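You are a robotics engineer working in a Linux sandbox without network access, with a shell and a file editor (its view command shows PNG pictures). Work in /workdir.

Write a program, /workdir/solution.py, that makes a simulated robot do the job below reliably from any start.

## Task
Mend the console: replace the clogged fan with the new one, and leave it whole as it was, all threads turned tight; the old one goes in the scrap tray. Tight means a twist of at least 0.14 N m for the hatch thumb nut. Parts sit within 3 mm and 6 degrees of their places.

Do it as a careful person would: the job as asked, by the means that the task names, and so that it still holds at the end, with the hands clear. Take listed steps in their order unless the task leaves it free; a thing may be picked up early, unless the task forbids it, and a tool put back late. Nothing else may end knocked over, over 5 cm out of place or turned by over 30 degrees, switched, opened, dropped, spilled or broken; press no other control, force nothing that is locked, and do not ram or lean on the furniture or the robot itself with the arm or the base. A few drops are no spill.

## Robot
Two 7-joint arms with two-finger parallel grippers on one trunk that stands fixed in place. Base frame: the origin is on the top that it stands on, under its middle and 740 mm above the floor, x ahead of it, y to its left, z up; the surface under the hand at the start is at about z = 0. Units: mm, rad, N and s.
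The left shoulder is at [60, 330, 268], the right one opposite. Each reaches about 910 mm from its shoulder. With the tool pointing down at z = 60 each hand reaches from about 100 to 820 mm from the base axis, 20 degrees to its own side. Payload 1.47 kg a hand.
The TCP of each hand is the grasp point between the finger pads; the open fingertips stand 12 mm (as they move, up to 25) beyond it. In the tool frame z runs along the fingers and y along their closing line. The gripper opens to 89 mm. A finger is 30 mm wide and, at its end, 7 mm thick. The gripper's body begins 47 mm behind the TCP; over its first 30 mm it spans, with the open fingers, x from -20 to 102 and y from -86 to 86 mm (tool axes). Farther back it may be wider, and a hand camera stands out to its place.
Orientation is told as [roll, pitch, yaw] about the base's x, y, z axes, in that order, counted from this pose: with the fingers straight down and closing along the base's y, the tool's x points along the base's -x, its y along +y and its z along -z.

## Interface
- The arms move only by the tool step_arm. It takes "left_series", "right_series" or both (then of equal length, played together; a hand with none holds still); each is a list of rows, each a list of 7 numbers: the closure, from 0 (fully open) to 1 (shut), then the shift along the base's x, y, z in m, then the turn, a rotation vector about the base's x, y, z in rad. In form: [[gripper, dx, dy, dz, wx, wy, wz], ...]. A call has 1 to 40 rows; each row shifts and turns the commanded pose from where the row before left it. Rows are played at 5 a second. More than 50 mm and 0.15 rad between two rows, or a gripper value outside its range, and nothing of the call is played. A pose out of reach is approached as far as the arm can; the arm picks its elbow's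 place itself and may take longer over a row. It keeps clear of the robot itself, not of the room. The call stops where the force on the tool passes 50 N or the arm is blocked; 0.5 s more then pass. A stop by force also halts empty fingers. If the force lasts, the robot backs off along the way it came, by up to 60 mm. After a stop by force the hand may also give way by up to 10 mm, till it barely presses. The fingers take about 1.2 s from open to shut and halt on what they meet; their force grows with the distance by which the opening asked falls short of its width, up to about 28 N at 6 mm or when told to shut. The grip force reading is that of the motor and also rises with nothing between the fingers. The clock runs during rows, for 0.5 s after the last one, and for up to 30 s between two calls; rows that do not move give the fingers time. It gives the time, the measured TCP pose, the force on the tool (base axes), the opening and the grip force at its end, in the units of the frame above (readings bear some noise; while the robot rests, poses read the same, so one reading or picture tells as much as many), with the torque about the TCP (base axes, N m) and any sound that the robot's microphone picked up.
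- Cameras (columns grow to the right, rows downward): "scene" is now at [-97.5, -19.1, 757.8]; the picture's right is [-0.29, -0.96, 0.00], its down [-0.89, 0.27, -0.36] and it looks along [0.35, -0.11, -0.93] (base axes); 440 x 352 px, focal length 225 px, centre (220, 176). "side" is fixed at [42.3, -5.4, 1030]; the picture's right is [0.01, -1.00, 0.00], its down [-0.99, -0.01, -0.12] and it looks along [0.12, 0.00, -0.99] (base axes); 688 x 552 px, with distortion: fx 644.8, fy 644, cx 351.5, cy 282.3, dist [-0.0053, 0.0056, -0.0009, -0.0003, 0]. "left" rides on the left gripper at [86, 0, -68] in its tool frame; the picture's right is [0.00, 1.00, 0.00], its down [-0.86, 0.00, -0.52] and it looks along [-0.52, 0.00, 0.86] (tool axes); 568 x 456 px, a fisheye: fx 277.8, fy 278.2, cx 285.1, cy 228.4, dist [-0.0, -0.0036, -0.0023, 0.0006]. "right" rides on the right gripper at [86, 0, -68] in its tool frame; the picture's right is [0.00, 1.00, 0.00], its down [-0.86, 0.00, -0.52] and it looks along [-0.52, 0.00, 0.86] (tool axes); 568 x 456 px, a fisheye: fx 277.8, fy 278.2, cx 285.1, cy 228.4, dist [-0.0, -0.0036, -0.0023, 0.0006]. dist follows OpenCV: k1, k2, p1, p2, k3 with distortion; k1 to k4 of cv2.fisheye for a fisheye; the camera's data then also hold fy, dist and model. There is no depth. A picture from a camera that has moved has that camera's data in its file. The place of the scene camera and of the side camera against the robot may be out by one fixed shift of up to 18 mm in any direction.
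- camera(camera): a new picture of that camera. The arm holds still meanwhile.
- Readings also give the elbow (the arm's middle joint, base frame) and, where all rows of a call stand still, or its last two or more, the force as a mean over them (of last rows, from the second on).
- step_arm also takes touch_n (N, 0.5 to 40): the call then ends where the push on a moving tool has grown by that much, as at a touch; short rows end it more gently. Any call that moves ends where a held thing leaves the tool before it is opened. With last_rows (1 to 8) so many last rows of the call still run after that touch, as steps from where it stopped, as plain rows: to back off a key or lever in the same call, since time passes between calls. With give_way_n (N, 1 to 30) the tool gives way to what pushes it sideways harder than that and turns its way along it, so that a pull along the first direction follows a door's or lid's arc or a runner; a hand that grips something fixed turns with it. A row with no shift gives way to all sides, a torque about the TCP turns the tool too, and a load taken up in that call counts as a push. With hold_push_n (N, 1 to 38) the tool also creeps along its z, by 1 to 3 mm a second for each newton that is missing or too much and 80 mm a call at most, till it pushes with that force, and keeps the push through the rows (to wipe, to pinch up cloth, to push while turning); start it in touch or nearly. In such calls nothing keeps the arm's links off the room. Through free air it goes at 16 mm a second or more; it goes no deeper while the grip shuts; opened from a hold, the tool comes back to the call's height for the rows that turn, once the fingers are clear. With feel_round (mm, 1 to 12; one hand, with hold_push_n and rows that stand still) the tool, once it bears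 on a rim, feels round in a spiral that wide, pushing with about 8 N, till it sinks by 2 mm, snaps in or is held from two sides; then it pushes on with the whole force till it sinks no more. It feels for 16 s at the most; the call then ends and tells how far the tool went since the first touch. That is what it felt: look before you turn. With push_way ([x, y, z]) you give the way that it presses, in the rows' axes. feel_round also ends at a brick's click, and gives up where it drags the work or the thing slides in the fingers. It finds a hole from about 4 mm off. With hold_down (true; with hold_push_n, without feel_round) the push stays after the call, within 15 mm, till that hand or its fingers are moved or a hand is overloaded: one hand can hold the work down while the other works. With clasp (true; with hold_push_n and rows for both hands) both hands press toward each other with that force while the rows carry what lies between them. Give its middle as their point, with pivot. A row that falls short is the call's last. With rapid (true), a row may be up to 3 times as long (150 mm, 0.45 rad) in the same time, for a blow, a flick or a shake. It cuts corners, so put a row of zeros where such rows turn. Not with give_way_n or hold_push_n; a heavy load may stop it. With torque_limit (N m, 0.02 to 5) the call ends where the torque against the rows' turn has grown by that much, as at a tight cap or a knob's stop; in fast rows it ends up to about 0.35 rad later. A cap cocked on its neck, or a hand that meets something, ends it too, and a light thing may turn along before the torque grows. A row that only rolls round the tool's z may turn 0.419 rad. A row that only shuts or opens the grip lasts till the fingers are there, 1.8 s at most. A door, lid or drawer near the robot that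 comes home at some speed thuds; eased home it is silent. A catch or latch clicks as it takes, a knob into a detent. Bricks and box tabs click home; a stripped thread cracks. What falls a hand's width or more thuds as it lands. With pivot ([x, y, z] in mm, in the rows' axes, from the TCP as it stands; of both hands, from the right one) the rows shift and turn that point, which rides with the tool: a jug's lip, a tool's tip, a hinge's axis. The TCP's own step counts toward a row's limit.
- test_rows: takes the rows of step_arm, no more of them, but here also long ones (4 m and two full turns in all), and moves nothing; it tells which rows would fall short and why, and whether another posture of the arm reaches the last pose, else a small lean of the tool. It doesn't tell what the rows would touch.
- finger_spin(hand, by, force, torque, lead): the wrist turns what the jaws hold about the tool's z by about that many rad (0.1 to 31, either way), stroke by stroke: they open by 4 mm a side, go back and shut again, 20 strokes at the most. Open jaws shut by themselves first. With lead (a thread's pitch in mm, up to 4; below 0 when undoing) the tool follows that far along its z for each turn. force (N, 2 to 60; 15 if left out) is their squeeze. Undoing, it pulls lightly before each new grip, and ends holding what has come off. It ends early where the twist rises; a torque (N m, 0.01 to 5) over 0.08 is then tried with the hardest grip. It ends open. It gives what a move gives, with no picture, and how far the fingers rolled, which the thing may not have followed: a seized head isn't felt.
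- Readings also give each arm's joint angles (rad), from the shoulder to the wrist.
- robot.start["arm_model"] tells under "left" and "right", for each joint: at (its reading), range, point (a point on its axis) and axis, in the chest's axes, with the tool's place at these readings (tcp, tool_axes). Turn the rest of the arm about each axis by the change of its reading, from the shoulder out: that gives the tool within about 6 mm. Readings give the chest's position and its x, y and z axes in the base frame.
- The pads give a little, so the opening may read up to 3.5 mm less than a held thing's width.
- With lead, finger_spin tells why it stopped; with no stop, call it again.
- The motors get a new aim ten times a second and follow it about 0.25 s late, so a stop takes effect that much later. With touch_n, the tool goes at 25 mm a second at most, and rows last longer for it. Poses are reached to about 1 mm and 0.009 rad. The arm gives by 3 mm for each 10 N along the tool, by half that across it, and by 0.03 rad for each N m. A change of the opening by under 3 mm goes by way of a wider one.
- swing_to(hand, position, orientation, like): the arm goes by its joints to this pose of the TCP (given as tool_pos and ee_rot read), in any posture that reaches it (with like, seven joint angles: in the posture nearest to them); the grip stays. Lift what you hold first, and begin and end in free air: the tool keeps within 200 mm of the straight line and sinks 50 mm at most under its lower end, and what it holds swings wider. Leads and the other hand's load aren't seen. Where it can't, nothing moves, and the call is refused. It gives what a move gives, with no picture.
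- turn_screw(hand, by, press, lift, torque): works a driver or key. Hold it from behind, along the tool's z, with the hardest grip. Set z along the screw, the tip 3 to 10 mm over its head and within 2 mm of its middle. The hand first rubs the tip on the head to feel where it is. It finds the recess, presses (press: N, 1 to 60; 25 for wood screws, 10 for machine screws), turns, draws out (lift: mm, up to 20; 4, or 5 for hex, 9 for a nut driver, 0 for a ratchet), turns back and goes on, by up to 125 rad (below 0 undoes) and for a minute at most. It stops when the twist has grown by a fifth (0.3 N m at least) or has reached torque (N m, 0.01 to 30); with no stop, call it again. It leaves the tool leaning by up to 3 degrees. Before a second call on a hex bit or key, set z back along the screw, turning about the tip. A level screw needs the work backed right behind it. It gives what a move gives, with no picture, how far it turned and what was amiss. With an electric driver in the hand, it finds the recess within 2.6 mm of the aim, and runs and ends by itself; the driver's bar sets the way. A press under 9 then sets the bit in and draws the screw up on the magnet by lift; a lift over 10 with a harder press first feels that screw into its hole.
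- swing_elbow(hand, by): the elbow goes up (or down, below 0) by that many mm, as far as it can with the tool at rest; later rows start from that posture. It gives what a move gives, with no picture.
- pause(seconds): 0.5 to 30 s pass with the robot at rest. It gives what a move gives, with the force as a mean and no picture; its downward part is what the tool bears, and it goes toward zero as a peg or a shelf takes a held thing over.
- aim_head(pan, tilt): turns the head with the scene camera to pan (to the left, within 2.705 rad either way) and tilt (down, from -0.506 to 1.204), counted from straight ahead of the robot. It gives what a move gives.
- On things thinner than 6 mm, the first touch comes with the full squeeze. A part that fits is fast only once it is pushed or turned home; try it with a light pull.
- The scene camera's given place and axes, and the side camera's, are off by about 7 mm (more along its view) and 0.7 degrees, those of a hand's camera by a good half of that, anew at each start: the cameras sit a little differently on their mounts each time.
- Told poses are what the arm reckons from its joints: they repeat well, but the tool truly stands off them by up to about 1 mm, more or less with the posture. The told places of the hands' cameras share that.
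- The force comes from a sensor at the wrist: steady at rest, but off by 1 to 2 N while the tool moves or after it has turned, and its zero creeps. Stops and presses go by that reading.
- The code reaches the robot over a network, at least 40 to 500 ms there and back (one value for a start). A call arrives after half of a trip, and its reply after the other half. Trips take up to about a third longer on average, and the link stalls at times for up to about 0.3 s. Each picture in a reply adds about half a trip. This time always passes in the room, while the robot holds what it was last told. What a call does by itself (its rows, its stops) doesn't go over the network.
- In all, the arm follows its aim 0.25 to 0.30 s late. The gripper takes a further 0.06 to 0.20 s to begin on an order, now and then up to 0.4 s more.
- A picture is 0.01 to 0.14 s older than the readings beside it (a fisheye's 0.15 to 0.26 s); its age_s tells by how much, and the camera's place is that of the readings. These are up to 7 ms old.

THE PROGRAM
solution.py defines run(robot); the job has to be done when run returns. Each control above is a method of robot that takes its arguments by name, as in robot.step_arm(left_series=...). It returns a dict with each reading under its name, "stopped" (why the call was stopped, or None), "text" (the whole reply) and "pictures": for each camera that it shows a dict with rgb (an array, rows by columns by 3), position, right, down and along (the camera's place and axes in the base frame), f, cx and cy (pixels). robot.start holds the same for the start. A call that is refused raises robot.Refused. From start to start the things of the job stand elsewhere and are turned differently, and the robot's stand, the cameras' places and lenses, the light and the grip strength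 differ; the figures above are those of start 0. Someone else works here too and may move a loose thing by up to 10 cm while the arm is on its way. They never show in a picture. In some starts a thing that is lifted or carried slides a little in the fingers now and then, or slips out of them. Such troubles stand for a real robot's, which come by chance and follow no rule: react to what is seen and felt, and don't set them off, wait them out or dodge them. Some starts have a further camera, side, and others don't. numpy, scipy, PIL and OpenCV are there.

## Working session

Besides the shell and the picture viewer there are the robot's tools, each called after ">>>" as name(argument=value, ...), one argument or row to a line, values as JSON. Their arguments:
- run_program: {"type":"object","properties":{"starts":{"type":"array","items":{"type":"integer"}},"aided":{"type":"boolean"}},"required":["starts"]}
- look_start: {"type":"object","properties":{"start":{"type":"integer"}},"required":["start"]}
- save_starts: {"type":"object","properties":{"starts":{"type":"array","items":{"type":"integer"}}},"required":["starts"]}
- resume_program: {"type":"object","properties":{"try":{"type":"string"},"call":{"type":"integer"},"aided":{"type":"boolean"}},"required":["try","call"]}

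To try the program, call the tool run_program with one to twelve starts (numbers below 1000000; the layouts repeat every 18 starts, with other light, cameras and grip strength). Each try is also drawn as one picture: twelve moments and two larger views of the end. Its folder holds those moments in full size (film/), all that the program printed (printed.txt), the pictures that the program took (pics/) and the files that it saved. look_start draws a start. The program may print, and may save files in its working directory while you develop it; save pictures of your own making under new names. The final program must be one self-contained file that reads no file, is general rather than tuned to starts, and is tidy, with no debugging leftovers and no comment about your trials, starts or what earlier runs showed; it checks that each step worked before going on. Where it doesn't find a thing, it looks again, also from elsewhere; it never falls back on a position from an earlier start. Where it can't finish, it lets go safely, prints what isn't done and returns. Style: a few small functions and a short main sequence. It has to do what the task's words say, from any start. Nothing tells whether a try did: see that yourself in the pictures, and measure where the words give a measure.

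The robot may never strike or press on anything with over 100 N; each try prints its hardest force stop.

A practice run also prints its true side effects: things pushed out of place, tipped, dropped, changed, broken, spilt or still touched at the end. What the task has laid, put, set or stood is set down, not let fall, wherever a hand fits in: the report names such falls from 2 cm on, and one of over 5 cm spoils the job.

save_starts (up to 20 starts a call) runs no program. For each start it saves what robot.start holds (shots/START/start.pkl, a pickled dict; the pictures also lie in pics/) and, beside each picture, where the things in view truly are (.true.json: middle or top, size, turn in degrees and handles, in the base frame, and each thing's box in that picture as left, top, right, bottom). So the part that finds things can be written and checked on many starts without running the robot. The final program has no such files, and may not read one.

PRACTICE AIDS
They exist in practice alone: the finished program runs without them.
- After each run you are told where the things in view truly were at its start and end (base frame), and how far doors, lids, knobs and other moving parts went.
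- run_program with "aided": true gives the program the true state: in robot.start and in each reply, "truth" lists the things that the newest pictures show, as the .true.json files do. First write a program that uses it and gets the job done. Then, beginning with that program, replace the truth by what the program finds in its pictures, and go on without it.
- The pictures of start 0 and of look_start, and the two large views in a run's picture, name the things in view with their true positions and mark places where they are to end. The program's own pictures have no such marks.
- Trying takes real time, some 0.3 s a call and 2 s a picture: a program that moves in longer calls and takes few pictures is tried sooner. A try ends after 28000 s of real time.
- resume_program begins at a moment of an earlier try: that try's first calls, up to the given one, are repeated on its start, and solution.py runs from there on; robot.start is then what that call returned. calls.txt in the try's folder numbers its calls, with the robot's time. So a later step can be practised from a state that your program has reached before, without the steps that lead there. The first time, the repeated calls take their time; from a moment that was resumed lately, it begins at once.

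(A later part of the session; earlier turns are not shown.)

```bash
cd /workdir; python3 - <<'E'
import pickle,numpy as np
for i in range(18):
    s=pickle.load(open(f'shots/{i}/start.pkl','rb'))
    print(i,s['left_tool_pos'],s['right_tool_pos'],s['left_ee_rot'],s['right_ee_rot'],s['chest position'],s.get('head pan, tilt'),list(s['pictures']), s['pictures']['scene']['position'],s['pictures']['scene']['f'],s['pictures']['left']['f'], s['pictures']['left']['rgb'].shape)
    print('     ',s['left_joint angles'],s['right_joint angles'])
import cv2
ims=[cv2.imread(f'shots/{i}/pics/000_right.png') for i in range(18)]
print([i.shape for i in ims])
E
```

```text
0 [374.0, 272.3, 362.5] [383.4, -77.2, 343.0] [0.0, 0.0, 0.0] [0.0, 0.0, 0.0] [-0.1, 0.0, 267.9] [-0.297, 1.201] ['scene', 'right', 'left', 'side'] [-97.5 -19.1 757.8] 224.9 277.8 (456, 568, 3)
      [1.417, -0.873, -0.728, 2.101, -0.543, 1.738, -2.344] [0.744, -0.23, -0.07, 1.955, -0.016, 1.419, -2.464]
1 [309.0, 241.3, 377.3] [389.6, -40.3, 278.7] [0.002, 0.0, 0.004] [0.0, 0.0, 0.002] [-0.0, 0.1, 268.0] None ['scene', 'right', 'left', 'side'] [508.5 546.8 823.2] 371.0 277.8 (456, 568, 3)
      [1.115, -0.82, -0.435, 2.192, -0.318, 1.714, -2.377] [0.644, -0.131, 0.073, 2.039, 0.01, 1.234, -2.431]
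2 [375.4, 110.7, 374.9] [445.0, -237.1, 367.7] [0.0, 0.003, 0.0] [0.0, 0.0, 0.002] [-0.1, 0.1, 267.9] None ['scene', 'right', 'left', 'side'] [615.3 356.6 755.8] 410.9 277.8 (456, 568, 3)
      [0.874, -0.312, -0.216, 1.929, -0.065, 1.52, -2.471] [1.642, -0.668, -0.967, 1.885, -0.538, 1.663, -2.403]
3 [319.3, 226.7, 380.0] [385.3, -68.6, 330.1] [0.0, 0.0, 0.0] [0.0, 0.0, 0.002] [-0.0, -0.1, 268.0] None ['scene', 'right', 'left', 'side'] [-314.3  482.7  675.5] 448.5 277.8 (456, 568, 3)
      [1.101, -0.752, -0.428, 2.159, -0.29, 1.682, -2.395] [0.677, -0.209, 0.0, 1.97, 0.0, 1.381, -2.464]
4 [415.8, 202.4, 299.4] [377.1, -105.4, 333.0] [0.002, 0.002, 0.002] [0.0, 0.0, 0.0] [0.0, 0.1, 267.9] None ['scene', 'right', 'left', 'side'] [-165.5  413.3  813. ] 415.1 277.8 (456, 568, 3)
      [1.468, -0.602, -0.873, 2.154, -0.454, 1.422, -2.377] [0.824, -0.312, -0.175, 2.053, -0.054, 1.396, -2.475]
5 [364.3, 143.9, 368.1] [406.9, -220.4, 304.4] [0.0, 0.001, 0.002] [0.0, 0.0, 0.0] [-0.0, 0.1, 267.8] None ['scene', 'right', 'left', 'side'] [-115.3  362.4  789.9] 402.4 277.8 (456, 568, 3)
      [1.056, -0.44, -0.384, 2.026, -0.161, 1.527, -2.428] [1.365, -0.63, -0.805, 2.183, -0.442, 1.442, -2.414]
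6 [393.0, 430.8, 362.7] [462.0, 8.3, 307.0] [0.0, 0.002, 0.0] [0.0, 0.0, 0.0] [-0.1, 0.1, 268.1] None ['scene', 'right', 'left', 'side'] [110.8 753.1 679.2] 483.6 277.8 (456, 568, 3)
      [-0.738, -0.463, 0.333, 2.068, 0.147, 1.517, 2.697] [0.539, 0.162, 0.178, 1.62, -0.03, 1.361, -2.423]
7 [361.0, 152.5, 361.1] [369.3, -129.9, 305.3] [0.0, 0.0, 0.0] [0.0, 0.0, 0.0] [-0.2, -0.0, 268.0] None ['scene', 'right', 'left', 'side'] [-113.2  349.6  850.8] 406.9 277.8 (456, 568, 3)
      [1.063, -0.475, -0.396, 2.07, -0.178, 1.517, -2.424] [0.951, -0.398, -0.312, 2.189, -0.122, 1.335, -2.452]
8 [400.0, 233.0, 301.2] [434.1, -160.4, 288.4] [0.0, 0.0, 0.002] [0.0, 0.0, 0.002] [-0.1, 0.1, 267.9] None ['scene', 'right', 'left', 'side'] [ 50.5 929.6 867.6] 483.6 277.8 (456, 568, 3)
      [0.637, -0.449, -0.293, 2.243, -0.129, 1.333, -2.738] [1.447, -0.386, -0.878, 2.098, -0.304, 1.309, -2.454]
9 [375.0, 113.0, 362.1] [362.3, -149.7, 338.3] [-0.002, -0.002, -0.002] [0.0, 0.0, 0.0] [0.2, 0.0, 268.0] None ['scene', 'right', 'left', 'side'] [-117.   289.2  837.9] 376.0 277.8 (456, 568, 3)
      [0.96, -0.335, -0.29, 1.979, -0.094, 1.484, -2.449] [1.042, -0.471, -0.387, 2.135, -0.175, 1.45, -2.429]
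10 [413.9, 207.8, 281.9] [385.6, -71.7, 379.3] [0.0, 0.002, 0.004] [0.0, -0.003, -0.002] [0.0, -0.2, 267.9] None ['scene', 'right', 'left', 'side'] [ 477.1 -715.2 1077.2] 483.6 277.8 (456, 568, 3)
      [1.243, -0.504, -0.749, 2.22, -0.346, 1.321, -2.491] [0.651, -0.201, 0.017, 1.822, 0.002, 1.518, -2.47]
11 [389.3, 319.2, 350.1] [379.7, -95.0, 298.9] [0.0, -0.002, 0.0] [0.0, 0.0, 0.0] [-0.1, 0.1, 268.0] None ['scene', 'right', 'left', 'side'] [ -7.1 477.9 839.4] 399.3 277.8 (456, 568, 3)
      [1.367, -0.925, -0.785, 2.11, -0.613, 1.745, -2.44] [0.845, -0.283, -0.185, 2.124, -0.054, 1.297, -2.461]
12 [463.0, 402.4, 316.9] [389.7, -39.2, 294.9] [0.0, -0.002, 0.0] [0.0, -0.002, 0.002] [0.1, 0.1, 267.8] None ['scene', 'right', 'left', 'side'] [ 23.2 619.4 783.1] 483.6 277.8 (456, 568, 3)
      [-1.087, -0.351, 0.771, 2.026, 0.248, 1.375, 2.745] [0.649, -0.134, 0.07, 1.995, 0.009, 1.279, -2.428]
13 [369.4, 130.0, 318.7] [420.4, -194.8, 271.1] [0.0, 0.0, -0.002] [-0.002, 0.002, 0.004] [-0.0, -0.3, 267.9] None ['scene', 'right', 'left', 'side'] [100.1 672.  591.9] 483.2 277.8 (456, 568, 3)
      [1.068, -0.415, -0.401, 2.15, -0.162, 1.379, -2.414] [1.408, -0.522, -0.873, 2.211, -0.407, 1.309, -2.426]
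14 [372.4, 274.2, 339.7] [386.7, -59.9, 337.9] [0.0, 0.001, 0.0] [0.0, 0.0, 0.002] [0.0, 0.1, 268.0] None ['scene', 'right', 'left', 'side'] [  3.2 459.3 810.8] 422.2 277.8 (456, 568, 3)
      [1.143, -0.75, -0.641, 2.197, -0.421, 1.587, -2.506] [0.613, -0.187, 0.068, 1.925, 0.012, 1.403, -2.463]
15 [329.3, 211.4, 352.3] [382.0, -85.9, 315.9] [-0.002, 0.0, 0.0] [-0.001, 0.002, 0.0] [-0.1, 0.1, 268.1] None ['scene', 'right', 'left', 'side'] [-269.6 -338.3  851. ] 480.5 277.8 (456, 568, 3)
      [1.096, -0.716, -0.443, 2.224, -0.284, 1.583, -2.393] [0.787, -0.257, -0.122, 2.053, -0.031, 1.346, -2.464]
16 [445.6, 278.0, 330.6] [437.9, -149.3, 276.1] [0.0, 0.0, 0.0] [0.0, 0.0, 0.002] [0.2, 0.1, 268.0] None ['scene', 'right', 'left', 'side'] [-60.  378.8 865. ] 378.5 277.8 (456, 568, 3)
      [1.159, -0.487, -0.806, 2.044, -0.346, 1.456, -2.686] [1.454, -0.332, -0.892, 2.103, -0.271, 1.264, -2.468]
17 [396.4, 238.9, 301.5] [444.9, -128.1, 291.3] [0.0, -0.002, 0.002] [0.0, 0.0, 0.0] [0.0, 0.0, 267.9] None ['scene', 'right', 'left', 'side'] [-49.9 478.6 850.1] 454.6 277.8 (456, 568, 3)
      [1.415, -0.763, -0.826, 2.222, -0.536, 1.504, -2.351] [0.92, -0.162, -0.405, 2.019, -0.066, 1.272, -2.602]
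[(456, 568, 3), (456, 568, 3), (456, 568, 3), (456, 568, 3), (456, 568, 3), (456, 568, 3), (456, 568, 3), (456, 568, 3), (456, 568, 3), (456, 568, 3), (456, 568, 3), (456, 568, 3), (456, 568, 3), (456, 568, 3), (456, 568, 3), (456, 568, 3), (456, 568, 3), (456, 568, 3)]
```

```bash
cd /workdir; cat > solution.py <<'E'
import numpy as np
from scipy.spatial.transform import Rotation as Rot

def run(robot):
    s = robot.start
    print(s['text'])
    # leaflet centre (524,101,133), leaning back; look with left hand camera
    def go(hand, pos, rpy):
        r = robot.pause(seconds=0.5)
        p0 = np.array(r[hand+'_tool_pos']); R0 = Rot.from_euler('xyz', r[hand+'_ee_rot'])
        d = np.array(pos)-p0; w = (Rot.from_euler('xyz', rpy)*R0.inv()).as_rotvec()
        n = int(max(1, np.ceil(np.linalg.norm(d)/30), np.ceil(np.linalg.norm(w)/0.1)))
        rows = [[0, *(d/n/1000), *(w/n)]]*n
        r = robot.step_arm(**{hand+'_series': rows})
        print(r['text'], list(r['pictures']))
        return r
    go('right', [383, -250, 343], [0,0,0])
    for pos, rpy in [([420, 250, 300],[0,-0.3,0]), ([440, 160, 270],[0,-0.3,0]), ([440, 60, 270],[0,-0.3,0]), ([440, -30, 270],[0,-0.3,0]),
                     ([410, -30, 190],[0,-0.3,0]),([410, 60, 190],[0,-0.3,0]),([410, 160, 190],[0,-0.3,0]),([410, 250, 190],[0,-0.3,0])]:
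        go('left', pos, rpy)
        r = robot.camera(camera='left')
        print(r['text'])
E
```

```text
(no output)
```

>>> run_program(
  starts=[0],
  aided=true,
)

```text
start 0: the program ran to its end; ended at 24 s after 26 calls; force stops 0; side effects: none; picture: runs/002_start0/film.png
truly, at the start (base frame, mm): new fan middle [123.0, 210.0, 11.0], turned -8.0 degrees; service hatch middle [237.0, 45.0, 83.0], turned -90.0 degrees; hatch thumb nut middle [237.0, 120.0, 85.0], turned -90.0 degrees; hatch thumb nut middle [237.0, -30.0, 85.0], turned -90.0 degrees; scrap tray top [207.0, -225.0, 10.0], turned -90.0 degrees; console leaflet middle [524.0, 101.0, 133.0], turned -94.0 degrees; game console middle [237.0, 15.0, 47.0], turned -90.0 degrees; beige kit board middle [262.0, 60.0, 3.0], turned -90.0 degrees; scrap tray middle [207.0, -225.0, 20.0], turned -90.0 degrees; insulating tape middle [610.0, -260.0, 10.0], turned -90.0 degrees
truly, at the end (base frame, mm): new fan middle [123.0, 210.0, 11.0], turned -8.0 degrees; service hatch middle [237.0, 45.0, 83.0], turned -90.0 degrees; hatch thumb nut middle [237.0, 120.0, 85.0], turned -90.0 degrees; hatch thumb nut middle [237.0, -30.0, 85.0], turned -90.0 degrees; scrap tray top [207.0, -225.0, 10.0], turned -90.0 degrees; console leaflet middle [524.0, 101.0, 133.0], turned -94.0 degrees; beige kit board middle [262.0, 60.0, 3.0], turned -90.0 degrees; game console middle [237.0, 15.0, 47.0], turned -90.0 degrees; scrap tray middle [207.0, -225.0, 20.0], turned -90.0 degrees; mug middle [580.0, -400.0, 48.0], turned -50.0 degrees; insulating tape middle [610.0, -260.0, 10.0], turned -90.0 degrees
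0, 0.0, 0.0], [0.0, 1.0, 0.0], [0.0, 0.0, 1.0]]
head pan, tilt: [-0.297, 1.201] []
taken
time_s: 18.4
left_tool_pos: [409.4, 59.7, 189.8]
left_ee_rot: [-0.002, -0.302, -0.004]
left_contact_force: [-0.4, 0.1, -0.5]
left_ft_torque: [-0.02, -0.06, -0.01]
left_width: 88.9
left_grasp_force: 0.0
left_joint angles: [1.834, -0.377, -1.049, 2.395, -0.74, 0.85, -1.887]
left_elbow: [126.0, 399.0, 550.0]
right_tool_pos: [382.7, -250.1, 342.8]
right_ee_rot: [0.0, 0.0, 0.0]
right_contact_force: [0.1, 0.1, 0.0]
right_ft_torque: [-0.02, 0.0, 0.0]
right_width: 88.9
right_grasp_force: 0.1
right_joint angles: [0.609, -0.517, -0.274, 2.173, -0.134, 1.471, -2.759]
right_elbow: [-15.0, -399.0, 548.0]
left joints allow a turn about the tool's z of: [1.396, -5.236]
chest position: [-0.1, 0.0, 267.9]
chest axes: [[1.0, 0.0, 0.0], [0.0, 1.0, 0.0], [0.0, 0.0, 1.0]]
head pan, tilt: [-0.297, 1.201] []
taken
time_s: 21.0
left_tool_pos: [409.3, 160.3, 189.9]
left_ee_rot: [-0.001, -0.302, -0.004]
left_contact_force: [-0.1, 0.2, 0.3]
left_ft_torque: [-0.01, 0.01, -0.02]
left_width: 88.9
left_grasp_force: 0.1
left_joint angles: [1.532, -0.688, -0.941, 2.573, -0.923, 0.965, -1.962]
left_elbow: [96.0, 493.9, 513.9]
right_tool_pos: [382.6, -250.1, 342.9]
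right_ee_rot: [0.0, 0.0, 0.0]
right_contact_force: [0.0, 0.2, -0.1]
right_ft_torque: [-0.05, -0.02, 0.01]
right_width: 88.9
right_grasp_force: 0.1
right_joint angles: [0.609, -0.517, -0.274, 2.173, -0.134, 1.471, -2.759]
right_elbow: [-15.0, -399.0, 548.0]
left joints allow a turn about the tool's z of: [1.222, -6.283]
chest position: [-0.1, 0.0, 267.9]
chest axes: [[1.0, 0.0, 0.0], [0.0, 1.0, 0.0], [0.0, 0.0, 1.0]]
head pan, tilt: [-0.297, 1.201] []
taken
time_s: 23.4
left_tool_pos: [409.3, 250.5, 190.0]
left_ee_rot: [-0.002, -0.295, 0.002]
left_contact_force: [0.3, 0.1, -0.6]
left_ft_torque: [-0.01, 0.04, 0.0]
left_width: 88.9
left_grasp_force: 0.0
left_joint angles: [1.295, -0.925, -0.939, 2.663, -1.007, 1.072, -2.143]
left_elbow: [42.0, 548.8, 469.1]
right_tool_pos: [382.6, -250.1, 342.9]
right_ee_rot: [0.0, 0.0, 0.0]
right_contact_force: [0.0, 0.2, -0.1]
right_ft_torque: [-0.05, 0.0, 0.0]
right_width: 88.9
right_grasp_force: 0.0
right_joint angles: [0.609, -0.517, -0.274, 2.173, -0.134, 1.471, -2.759]
right_elbow: [-15.0, -399.0, 548.0]
left joints allow a turn about the tool's z of: [1.047, -6.283]
chest position: [-0.1, 0.0, 267.9]
chest axes: [[1.0, 0.0, 0.0], [0.0, 1.0, 0.0], [0.0, 0.0, 1.0]]
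head pan, tilt: [-0.297, 1.201] []
taken
```

```bash
cd /workdir; ls -R runs/002_start0 | head -80; cat runs/002_start0/calls.txt | cut -c1-200; sed -n 18,70p runs/002_start0/printed.txt
```

```text
runs/002_start0:
calls.txt
film
film.png
pics
printed.txt
solution.py

runs/002_start0/film:
00_0s.png
01_0s.png
02_5s.png
03_5s.png
04_11s.png
05_11s.png
06_16s.png
07_16s.png
08_21s.png
09_21s.png
10_24s.png
11_24s.png

runs/002_start0/pics:
000_left.json
000_left.png
000_right.json
000_right.png
000_scene.json
000_scene.png
000_side.json
000_side.png
006_left.json
006_left.png
009_left.json
009_left.png
013_left.json
013_left.png
016_left.json
016_left.png
020_left.json
020_left.png
023_left.json
023_left.png
027_left.json
027_left.png
030_left.json
030_left.png
1 1.1 s pause
2 2.9 s step_arm
3 4.0 s pause
4 5.4 s step_arm
5 5.5 s camera
6 6.6 s pause
7 8.0 s step_arm
8 8.1 s camera
9 9.2 s pause
10 10.6 s step_arm
11 10.7 s camera
12 11.8 s pause
13 13.4 s step_arm
14 13.4 s camera
15 14.6 s pause
16 15.8 s step_arm
17 16.1 s camera
18 17.2 s pause
19 18.4 s step_arm
20 18.5 s camera
21 19.6 s pause
22 21.0 s step_arm
23 21.1 s camera
24 22.2 s pause
25 23.4 s step_arm
26 23.5 s camera
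chest position: [-0.1, 0.0, 267.9]
chest axes: [[1.0, 0.0004, 0.0], [-0.0004, 1.0, 0.0], [0.0, 0.0, 1.0]]
head pan, tilt: [-0.297, 1.201]
time_s: 2.9
left_tool_pos: [374.0, 272.3, 362.5]
left_ee_rot: [0.0, 0.0, 0.0]
left_contact_force: [0.1, -0.3, -0.1]
left_ft_torque: [0.04, 0.01, -0.01]
left_width: 88.9
left_grasp_force: 0.0
left_joint angles: [1.417, -0.873, -0.728, 2.101, -0.543, 1.738, -2.344]
left_elbow: [64.1, 532.1, 486.0]
right_tool_pos: [382.5, -250.6, 342.9]
right_ee_rot: [0.003, 0.0, 0.0]
right_contact_force: [-0.2, 0.2, -0.1]
right_ft_torque: [-0.06, -0.04, 0.01]
right_width: 88.9
right_grasp_force: 0.0
right_joint angles: [0.609, -0.518, -0.276, 2.175, -0.133, 1.47, -2.761]
right_elbow: [-14.9, -399.8, 547.0]
right joints allow a turn about the tool's z of: [6.283, -1.571]
chest position: [-0.1, 0.0, 267.9]
chest axes: [[1.0, 0.0, 0.0], [0.0, 1.0, 0.0], [0.0, 0.0, 1.0]]
head pan, tilt: [-0.297, 1.201] []
time_s: 5.4
left_tool_pos: [420.1, 249.5, 299.7]
left_ee_rot: [0.004, -0.298, 0.004]
left_contact_force: [0.1, 0.4, -0.1]
left_ft_torque: [-0.05, 0.03, -0.02]
left_width: 88.9
left_grasp_force: 0.1
left_joint angles: [1.353, -0.935, -0.752, 2.403, -0.82, 1.342, -2.231]
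left_elbow: [49.0, 546.2, 472.9]
right_tool_pos: [382.6, -250.1, 342.9]
right_ee_rot: [0.0, 0.0, 0.0]
right_contact_force: [0.2, 0.0, -0.1]
right_ft_torque: [-0.02, 0.03, 0.0]
right_width: 88.9
right_grasp_force: 0.1
right_joint angles: [0.609, -0.517, -0.274, 2.173, -0.134, 1.471, -2.759]
right_elbow: [-15.0, -399.0, 548.0]
left joints allow a turn about the tool's z of: [1.047, -6.283]
chest position: [-0.1, 0.0, 267.9]
chest axes: [[1.0, 0.0, 0.0], [0.0, 1.0, 0.0], [0.0, 0.0, 1.0]]
head pan, tilt: [-0.297, 1.201] []
taken
time_s: 8.0
left_tool_pos: [440.8, 160.3, 270.8]
left_ee_rot: [0.002, -0.298, -0.001]
left_contact_force: [0.0, 0.3, -0.3]
left_ft_torque: [-0.05, -0.02, -0.03]
left_width: 88.9
left_grasp_force: 0.0
```

View /workdir/runs/002_start0/film.png

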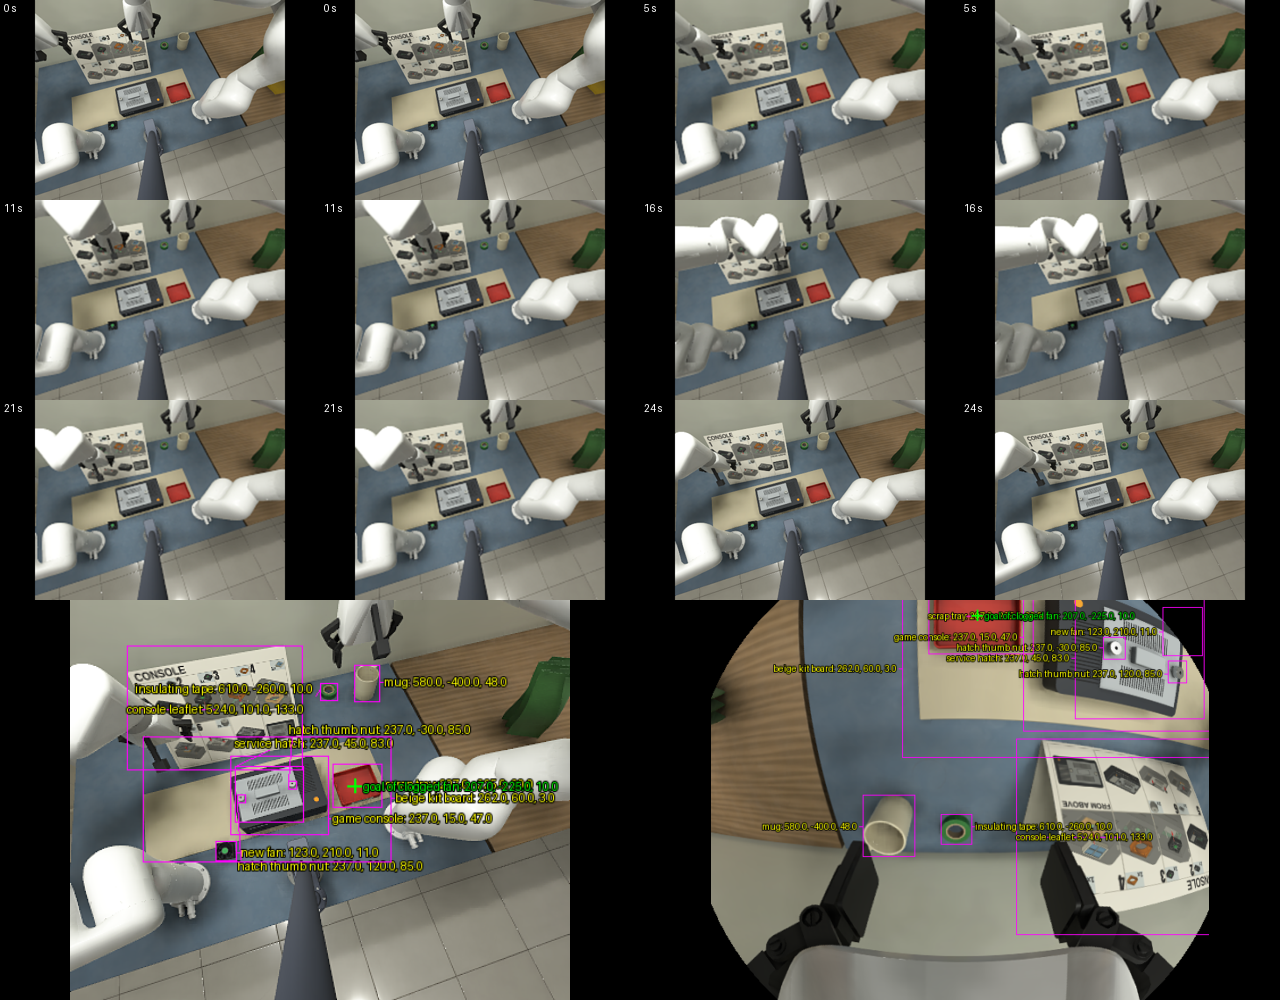

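```bash
cd /workdir; python3 - <<'E'
import cv2,numpy as np
n=['009','013','023','027']
ims=[cv2.resize(cv2.rotate(cv2.imread(f'runs/002_start0/pics/{k}_left.png'),cv2.ROTATE_180),None,fx=1.5,fy=1.5,interpolation=cv2.INTER_CUBIC) for k in n]
cv2.imwrite('pics/leaf.png',np.vstack([np.hstack(ims[:2]),np.hstack(ims[2:])]))
E
```

```text
(no output)
```

View /workdir/pics/leaf.png

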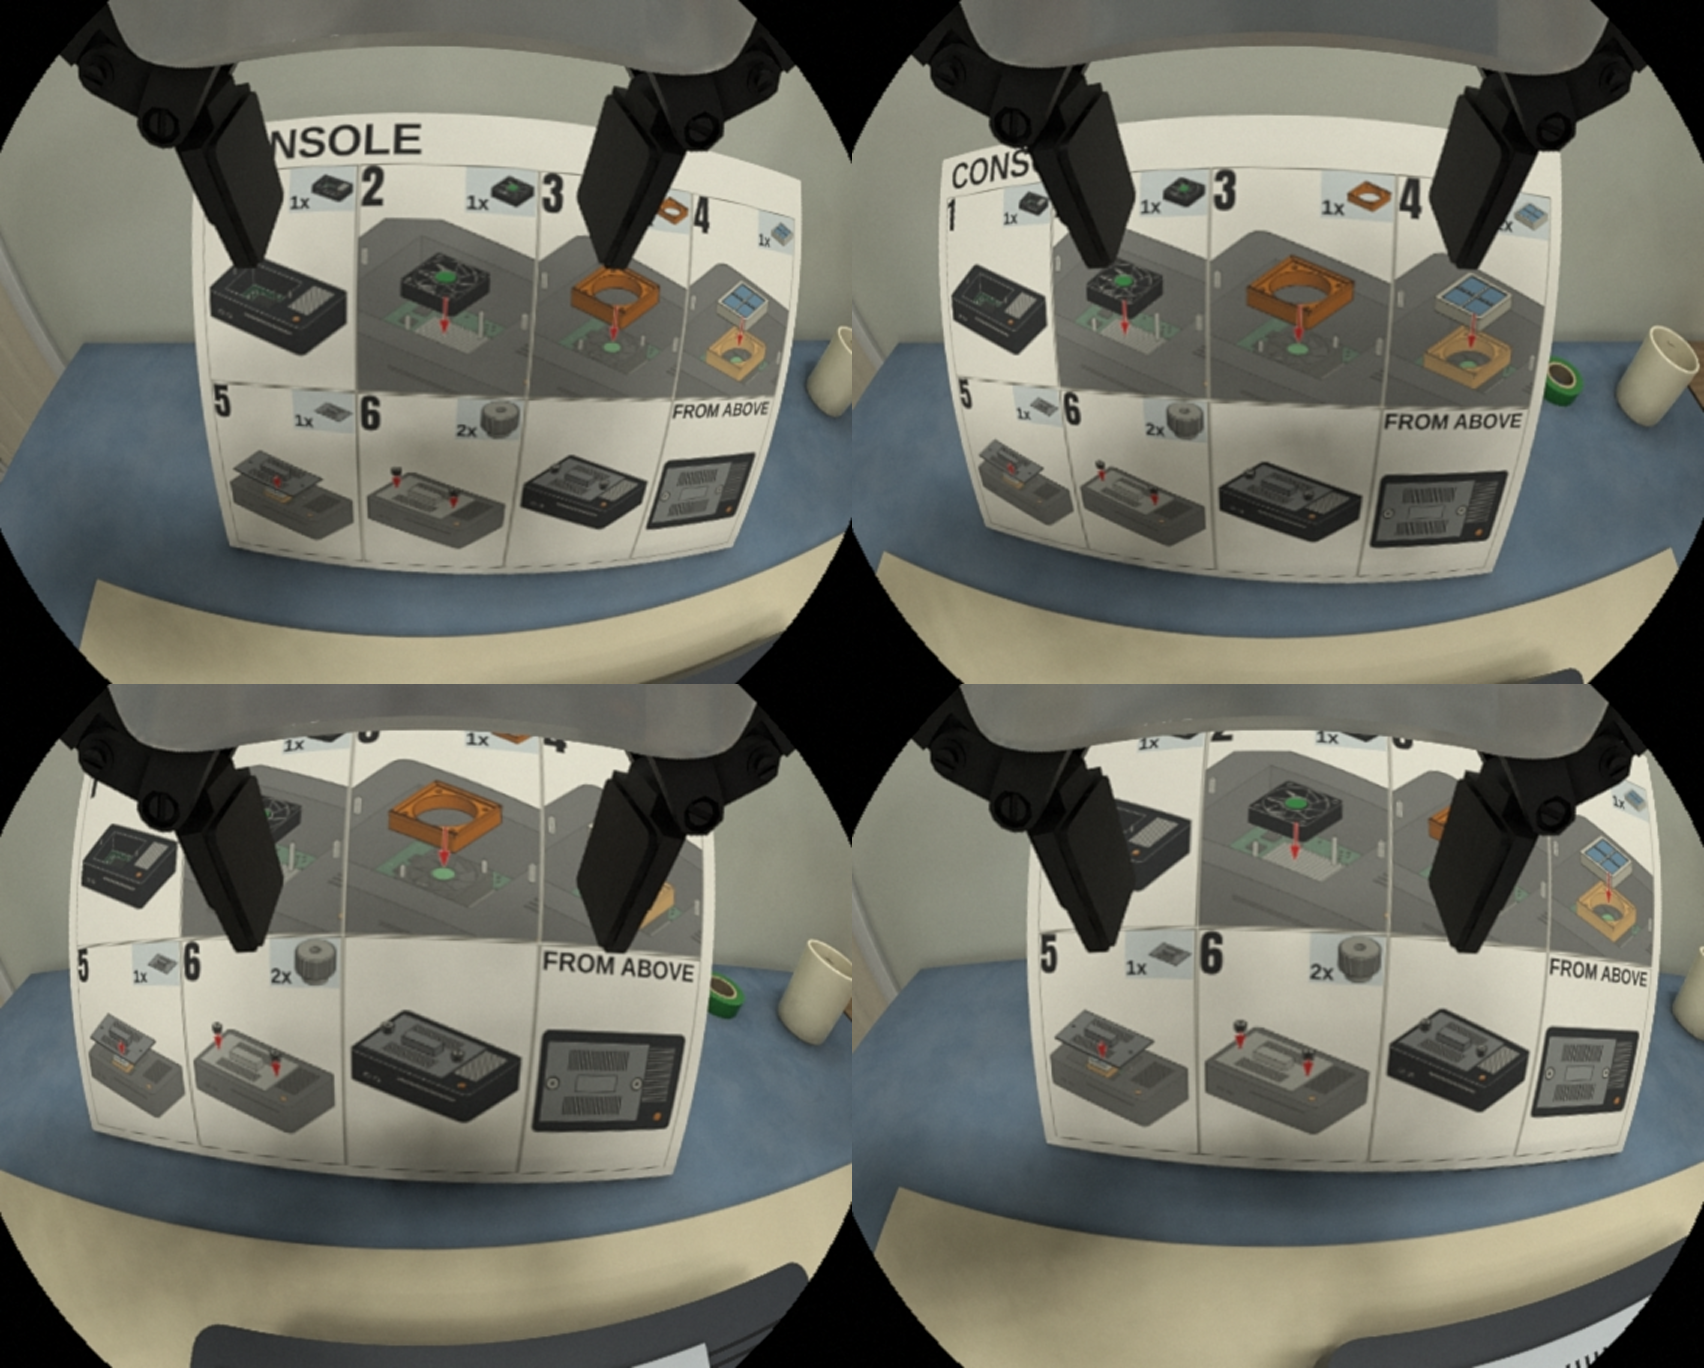

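```bash
cd /workdir; python3 - <<'E'
import cv2,numpy as np
def crop(k,x0,y0,x1,y1,s=5):
    im=cv2.rotate(cv2.imread(f'runs/002_start0/pics/{k}_left.png'),cv2.ROTATE_180)
    return cv2.resize(im[y0:y1,x0:x1],None,fx=s,fy=s,interpolation=cv2.INTER_CUBIC)
a=crop('027',230,35,360,165); b=crop('023',230,35,360,165)
c=crop('020',230,35,360,165); d=crop('016',230,130,360,260)
cv2.imwrite('pics/leaf2.png',np.vstack([np.hstack([a,b]),np.hstack([c,d])]))
E
```

```text
(no output)
```

View /workdir/pics/leaf2.png

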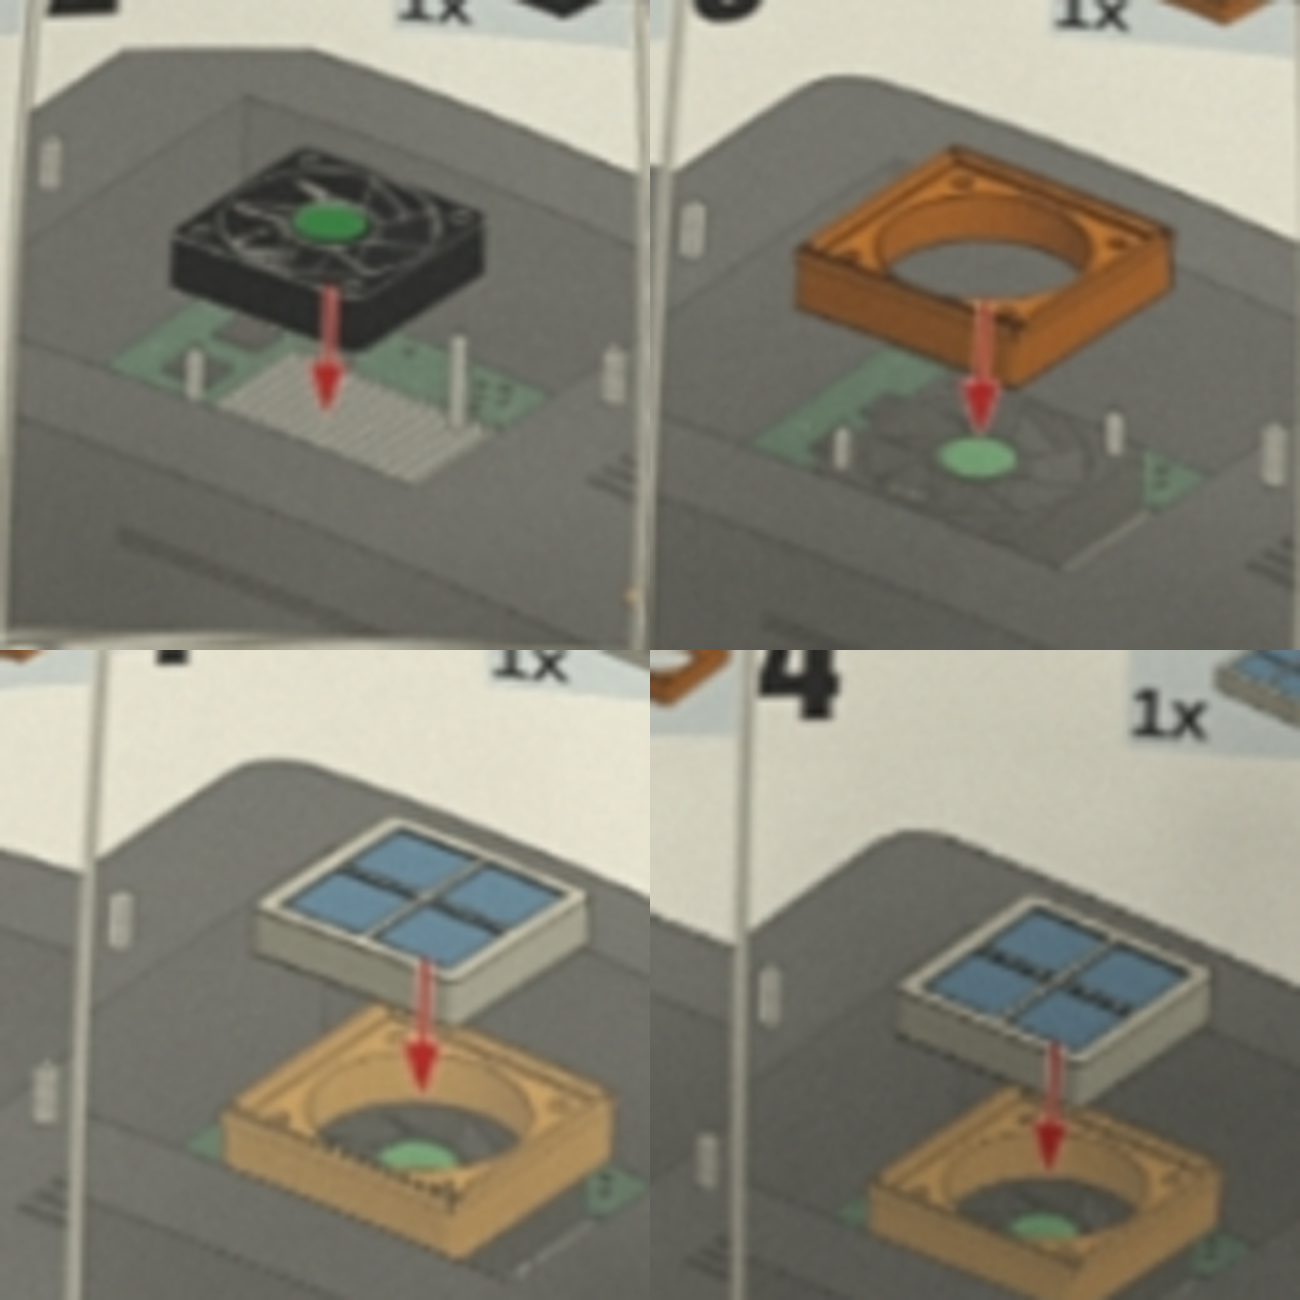

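```bash
mkdir -p /workdir/dev; cd /workdir; cat > dev/lib0.py <<'E'
import numpy as np, json, time
from scipy.spatial.transform import Rotation as Rot

def brief(r, hand):
    keys=['time_s']+[hand+k for k in ('_tool_pos','_ee_rot','_contact_force','_ft_torque','_width','_grasp_force')]
    s=' '.join(f"{k.replace(hand+'_','')}={r.get(k)}" for k in keys)
    extra=[l for l in r['text'].split('\n') if not l.startswith(('time_s','left_','right_','chest','head pan'))]
    return s+(' STOP='+str(r['stopped']) if r.get('stopped') else '')+' | '+' / '.join(extra)

class Hand:
    def __init__(self, robot, side):
        self.robot, self.side = robot, side
        self.r = robot.start
        self.grip = 0.0
    @property
    def pos(self): return np.array(self.r[self.side+'_tool_pos'])
    @property
    def rot(self): return Rot.from_euler('xyz', self.r[self.side+'_ee_rot'])
    def rows(self, rows, tag='', **kw):
        self.r = self.robot.step_arm(**{self.side+'_series': [[float(v) for v in r] for r in rows]}, **kw)
        print(tag, brief(self.r, self.side))
        return self.r
    def go(self, pos, rpy=(0,0,0), step=30, rstep=0.12, **kw):
        d = np.array(pos,float)-self.pos; w = (Rot.from_euler('xyz', rpy)*self.rot.inv()).as_rotvec()
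        n = int(max(1, np.ceil(np.linalg.norm(d)/step), np.ceil(np.linalg.norm(w)/rstep)))
        return self.rows([[self.grip, *(d/n/1000), *(w/n)]]*n, f'go {np.round(pos,1)} {np.round(rpy,3)}', **kw)
    def by(self, d, n=1, w=(0,0,0), **kw):
        return self.rows([[self.grip, *(np.array(d)/n/1000), *(np.array(w)/n)]]*n, f'by {d}', **kw)
    def open(self, mm):
        self.grip = float(np.clip(1-mm/89,0,1))
        return self.rows([[self.grip,0,0,0,0,0,0]], f'grip {mm}')
    def call(self, name, **kw):
        self.r = getattr(self.robot,name)(**kw)
        print(name, kw, brief(self.r, self.side))
        return self.r
    def pic(self, cam=None):
        self.r = self.robot.camera(camera=cam or self.side)
        print('pic', brief(self.r, self.side))
        for t in self.r.get('truth',[]):
            if t['name'] not in ('console leaflet','beige kit board','insulating tape','mug','scrap tray'):
                print('     ',{k:v for k,v in t.items() if k!='box'})
        return self.r
E
cat > dev/mk.sh <<'E'
#!/bin/bash
cat "$@" > /workdir/solution.py
E
chmod +x dev/mk.sh
cat > dev/e1.py <<'E'

def run(robot):
    L=Hand(robot,'left'); R=Hand(robot,'right')
    R.go([383,-420,343]); L.r=R.r
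    L.go([300,45,250]); L.pic()
    L.go([260,45,160]); L.pic()
    L.by([0,0,0]); L.by([0,0,0]); L.by([1,0,0]); L.by([1,0,0]); L.by([-1,0,0]); L.by([-1,0,0]); L.by([0,0,0])
    L.go([237,120,140]); L.pic()
    for w in (70,50,40,22,0,40):
        L.open(w)
    L.go([237,120,104],step=10,touch_n=5); L.pic()
    L.call('finger_spin',hand='left',by=-20,lead=-1.0)
    L.pic()
E
dev/mk.sh dev/lib0.py dev/e1.py
```

```text
(no output)
```

>>> run_program(
  starts=[0],
  aided=true,
)

```text
start 0: the program crashed; ended at 6 s after 3 calls; force stops 0; side effects: none; picture: runs/003_start0/film.png
truly, at the start (base frame, mm): new fan middle [123.0, 210.0, 11.0], turned -8.0 degrees; service hatch middle [237.0, 45.0, 83.0], turned -90.0 degrees; hatch thumb nut middle [237.0, 120.0, 85.0], turned -90.0 degrees; hatch thumb nut middle [237.0, -30.0, 85.0], turned -90.0 degrees; scrap tray top [207.0, -225.0, 10.0], turned -90.0 degrees; console leaflet middle [524.0, 101.0, 133.0], turned -94.0 degrees; game console middle [237.0, 15.0, 47.0], turned -90.0 degrees; beige kit board middle [262.0, 60.0, 3.0], turned -90.0 degrees; scrap tray middle [207.0, -225.0, 20.0], turned -90.0 degrees; insulating tape middle [610.0, -260.0, 10.0], turned -90.0 degrees
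truly, at the end (base frame, mm): new fan middle [123.0, 210.0, 11.0], turned -8.0 degrees; service hatch middle [237.0, 45.0, 83.0], turned -90.0 degrees; hatch thumb nut middle [237.0, 120.0, 85.0], turned -90.0 degrees; hatch thumb nut middle [237.0, -30.0, 85.0], turned -90.0 degrees; scrap tray top [207.0, -225.0, 10.0], turned -90.0 degrees; game console middle [237.0, 15.0, 47.0], turned -90.0 degrees; beige kit board middle [262.0, 60.0, 3.0], turned -90.0 degrees; console leaflet middle [524.0, 101.0, 133.0], turned -94.0 degrees; mug middle [580.0, -400.0, 48.0], turned -50.0 degrees; scrap tray middle [207.0, -225.0, 20.0], turned -90.0 degrees; insulating tape middle [610.0, -260.0, 10.0], turned -90.0 degrees
go [ 383 -420  343] [0 0 0] time_s=3.0 tool_pos=[383.5, -420.6, 343.3] ee_rot=[0.003, 0.0, 0.002] contact_force=[0.0, 0.0, -0.2] ft_torque=[-0.01, 0.0, -0.01] width=88.9 grasp_force=0.0 | right joints allow a turn about the tool's z of: [6.283, -1.047]
go [300  45 250] [0 0 0] time_s=5.4 tool_pos=[300.5, 45.3, 249.6] ee_rot=[0.003, 0.0, 0.002] contact_force=[0.4, 0.0, 0.4] ft_torque=[-0.01, 0.06, -0.01] width=88.9 grasp_force=0.1 | left joints allow a turn about the tool's z of: [1.745, -5.411]
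pic time_s=None tool_pos=None ee_rot=None contact_force=None ft_torque=None width=None grasp_force=None | taken
      {'name': 'new fan', 'centre': [123.0, 210.0, 11.0], 'size': [50.0, 50.0, 15.0], 'yaw': -8.0, 'tilt': 7, 'foot_top_z': [0.0, 22.0]}
      {'name': 'service hatch', 'centre': [237.0, 45.0, 83.0], 'size': [176.0, 132.0, 19.0], 'yaw': -90.0, 'tilt': 0, 'foot_top_z': [74.0, 93.0]}
      {'name': 'hatch thumb nut', 'centre': [237.0, 120.0, 85.0], 'size': [22.0, 22.0, 17.0], 'yaw': -90.0, 'tilt': 0, 'foot_top_z': [77.0, 94.0]}
      {'name': 'hatch thumb nut', 'centre': [237.0, -30.0, 85.0], 'size': [22.0, 22.0, 17.0], 'yaw': -90.0, 'tilt': 0, 'foot_top_z': [77.0, 94.0]}
      {'name': 'game console', 'centre': [237.0, 15.0, 47.0], 'size': [260.0, 170.0, 82.0], 'yaw': -90.0, 'tilt': 0, 'foot_top_z': [6.0, 88.0]}
Traceback (most recent call last):
  File "solution.py", line 48, in run
    L.go([260,45,160]); L.pic()
    ~~~~^^^^^^^^^^^^^^
  File "solution.py", line 24, in go
    d = np.array(pos,float)-self.pos; w = (Rot.from_euler('xyz', rpy)*self.rot.inv()).as_rotvec()
                            ^^^^^^^^
  File "solution.py", line 16, in pos
    def pos(self): return np.array(self.r[self.side+'_tool_pos'])
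                                   ~~~~~~^^^^^^^^^^^^^^^^^^^^^^^
KeyError: 'left_tool_pos'
```

```bash
cd /workdir; python3 - <<'E'
s=open('dev/lib0.py').read()
s=s.replace("""        self.r = self.robot.camera(camera=cam or self.side)
        print('pic', brief(self.r, self.side))
        for t in self.r.get('truth',[]):
            if t['name'] not in ('console leaflet','beige kit board','insulating tape','mug','scrap tray'):
                print('     ',{k:v for k,v in t.items() if k!='box'})
        return self.r""","""        r = self.robot.camera(camera=cam or self.side)
        print('pic')
        for t in r.get('truth',[]):
            if t['name'] not in ('console leaflet','beige kit board','insulating tape','mug','scrap tray','game console'):
                print('     ',t['name'],t['centre'],t['size'],t['yaw'],t['tilt'],t['foot_top_z'])
        return r""")
s=s.replace("if not l.startswith(('time_s','left_','right_','chest','head pan'))]","if not l.startswith(('time_s','left_','right_','chest','head pan','left joints','right joints'))]")
open('dev/lib0.py','w').write(s)
E
dev/mk.sh dev/lib0.py dev/e1.py
```

```text
(no output)
```

>>> run_program(
  starts=[0],
  aided=true,
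)

```text
start 0: the program ran to its end; ended at 91 s after 24 calls; force stops 0; side effects: none; picture: runs/004_start0/film.png
truly, at the start (base frame, mm): new fan middle [123.0, 210.0, 11.0], turned -8.0 degrees; service hatch middle [237.0, 45.0, 83.0], turned -90.0 degrees; hatch thumb nut middle [237.0, 120.0, 85.0], turned -90.0 degrees; hatch thumb nut middle [237.0, -30.0, 85.0], turned -90.0 degrees; scrap tray top [207.0, -225.0, 10.0], turned -90.0 degrees; console leaflet middle [524.0, 101.0, 133.0], turned -94.0 degrees; game console middle [237.0, 15.0, 47.0], turned -90.0 degrees; beige kit board middle [262.0, 60.0, 3.0], turned -90.0 degrees; scrap tray middle [207.0, -225.0, 20.0], turned -90.0 degrees; insulating tape middle [610.0, -260.0, 10.0], turned -90.0 degrees
truly, at the end (base frame, mm): new fan middle [123.0, 210.0, 11.0], turned -8.0 degrees; service hatch middle [237.0, 45.0, 84.0], turned -90.0 degrees; hatch thumb nut middle [237.0, 120.0, 88.0], turned -141.0 degrees; hatch thumb nut middle [237.0, -30.0, 85.0], turned -90.0 degrees; scrap tray top [207.0, -225.0, 10.0], turned -90.0 degrees; beige kit board middle [262.0, 60.0, 3.0], turned -90.0 degrees; game console middle [237.0, 15.0, 47.0], turned -90.0 degrees; console leaflet middle [524.0, 101.0, 133.0], turned -94.0 degrees; mug middle [580.0, -400.0, 48.0], turned -50.0 degrees; scrap tray middle [207.0, -225.0, 20.0], turned -90.0 degrees; insulating tape middle [610.0, -260.0, 10.0], turned -90.0 degrees
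=[-0.1, 0.2, 0.1] ft_torque=[-0.02, 0.01, 0.0] width=88.9 grasp_force=0.0 | 
pic
      new fan [123.0, 210.0, 11.0] [50.0, 50.0, 15.0] -8.0 7 [0.0, 22.0]
      service hatch [237.0, 45.0, 83.0] [176.0, 132.0, 19.0] -90.0 0 [74.0, 93.0]
      hatch thumb nut [237.0, 120.0, 85.0] [22.0, 22.0, 17.0] -90.0 0 [77.0, 94.0]
      hatch thumb nut [237.0, -30.0, 85.0] [22.0, 22.0, 17.0] -90.0 0 [77.0, 94.0]
grip 70 time_s=16.7 tool_pos=[236.7, 120.1, 140.9] ee_rot=[0.0, -0.002, 0.0] contact_force=[0.0, -0.4, 0.0] ft_torque=[0.06, 0.0, -0.02] width=69.8 grasp_force=0.1 | 
grip 50 time_s=17.9 tool_pos=[236.7, 120.1, 140.8] ee_rot=[0.0, -0.002, 0.0] contact_force=[-0.2, -0.4, 0.0] ft_torque=[0.06, -0.02, -0.02] width=50.0 grasp_force=0.1 | 
grip 40 time_s=18.9 tool_pos=[236.7, 120.1, 140.8] ee_rot=[0.0, -0.002, 0.0] contact_force=[-0.1, -0.4, 0.0] ft_torque=[0.07, -0.01, -0.02] width=40.0 grasp_force=0.0 | 
grip 22 time_s=20.1 tool_pos=[236.7, 120.1, 140.7] ee_rot=[0.0, -0.002, 0.0] contact_force=[-0.1, -0.3, -0.1] ft_torque=[0.04, 0.0, -0.02] width=22.0 grasp_force=0.0 | 
grip 0 time_s=21.5 tool_pos=[236.7, 120.1, 140.7] ee_rot=[0.0, -0.002, 0.0] contact_force=[-0.1, -0.3, 0.0] ft_torque=[0.05, 0.01, -0.02] width=0.0 grasp_force=22.6 | 
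grip 40 time_s=22.9 tool_pos=[236.7, 120.1, 140.7] ee_rot=[0.0, -0.002, 0.0] contact_force=[-0.1, -0.2, -0.1] ft_torque=[0.03, -0.01, -0.03] width=40.0 grasp_force=0.1 | 
go [237 120 104] [0 0 0] time_s=24.9 tool_pos=[237.2, 120.7, 103.5] ee_rot=[0.0, 0.0, 0.0] contact_force=[0.1, 0.1, 0.4] ft_torque=[-0.02, 0.0, 0.02] width=40.0 grasp_force=0.1 | 
pic
      new fan [123.0, 210.0, 11.0] [50.0, 50.0, 15.0] -8.0 7 [0.0, 22.0]
      service hatch [237.0, 45.0, 83.0] [176.0, 132.0, 19.0] -90.0 0 [74.0, 93.0]
      hatch thumb nut [237.0, 120.0, 85.0] [22.0, 22.0, 17.0] -90.0 0 [77.0, 94.0]
      hatch thumb nut [237.0, -30.0, 85.0] [22.0, 22.0, 17.0] -90.0 0 [77.0, 94.0]
finger_spin {'hand': 'left', 'by': -20, 'lead': -1.0} time_s=90.9 tool_pos=[236.7, 120.0, 106.0] ee_rot=[0.0, -0.007, -0.876] contact_force=[0.1, 0.1, -1.2] ft_torque=[-0.03, 0.0, 0.02] width=32.8 grasp_force=0.0 | fingers rolled: -17.977 / strokes: 6
pic
      new fan [123.0, 210.0, 11.0] [50.0, 50.0, 15.0] -8.0 7 [0.0, 22.0]
      service hatch [237.0, 45.0, 84.0] [176.0, 132.0, 19.0] -90.0 0 [74.0, 93.0]
      hatch thumb nut [237.0, 120.0, 88.0] [22.0, 22.0, 17.0] -141.0 0 [79.0, 96.0]
      hatch thumb nut [237.0, -30.0, 85.0] [22.0, 22.0, 17.0] -90.0 0 [77.0, 94.0]
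```

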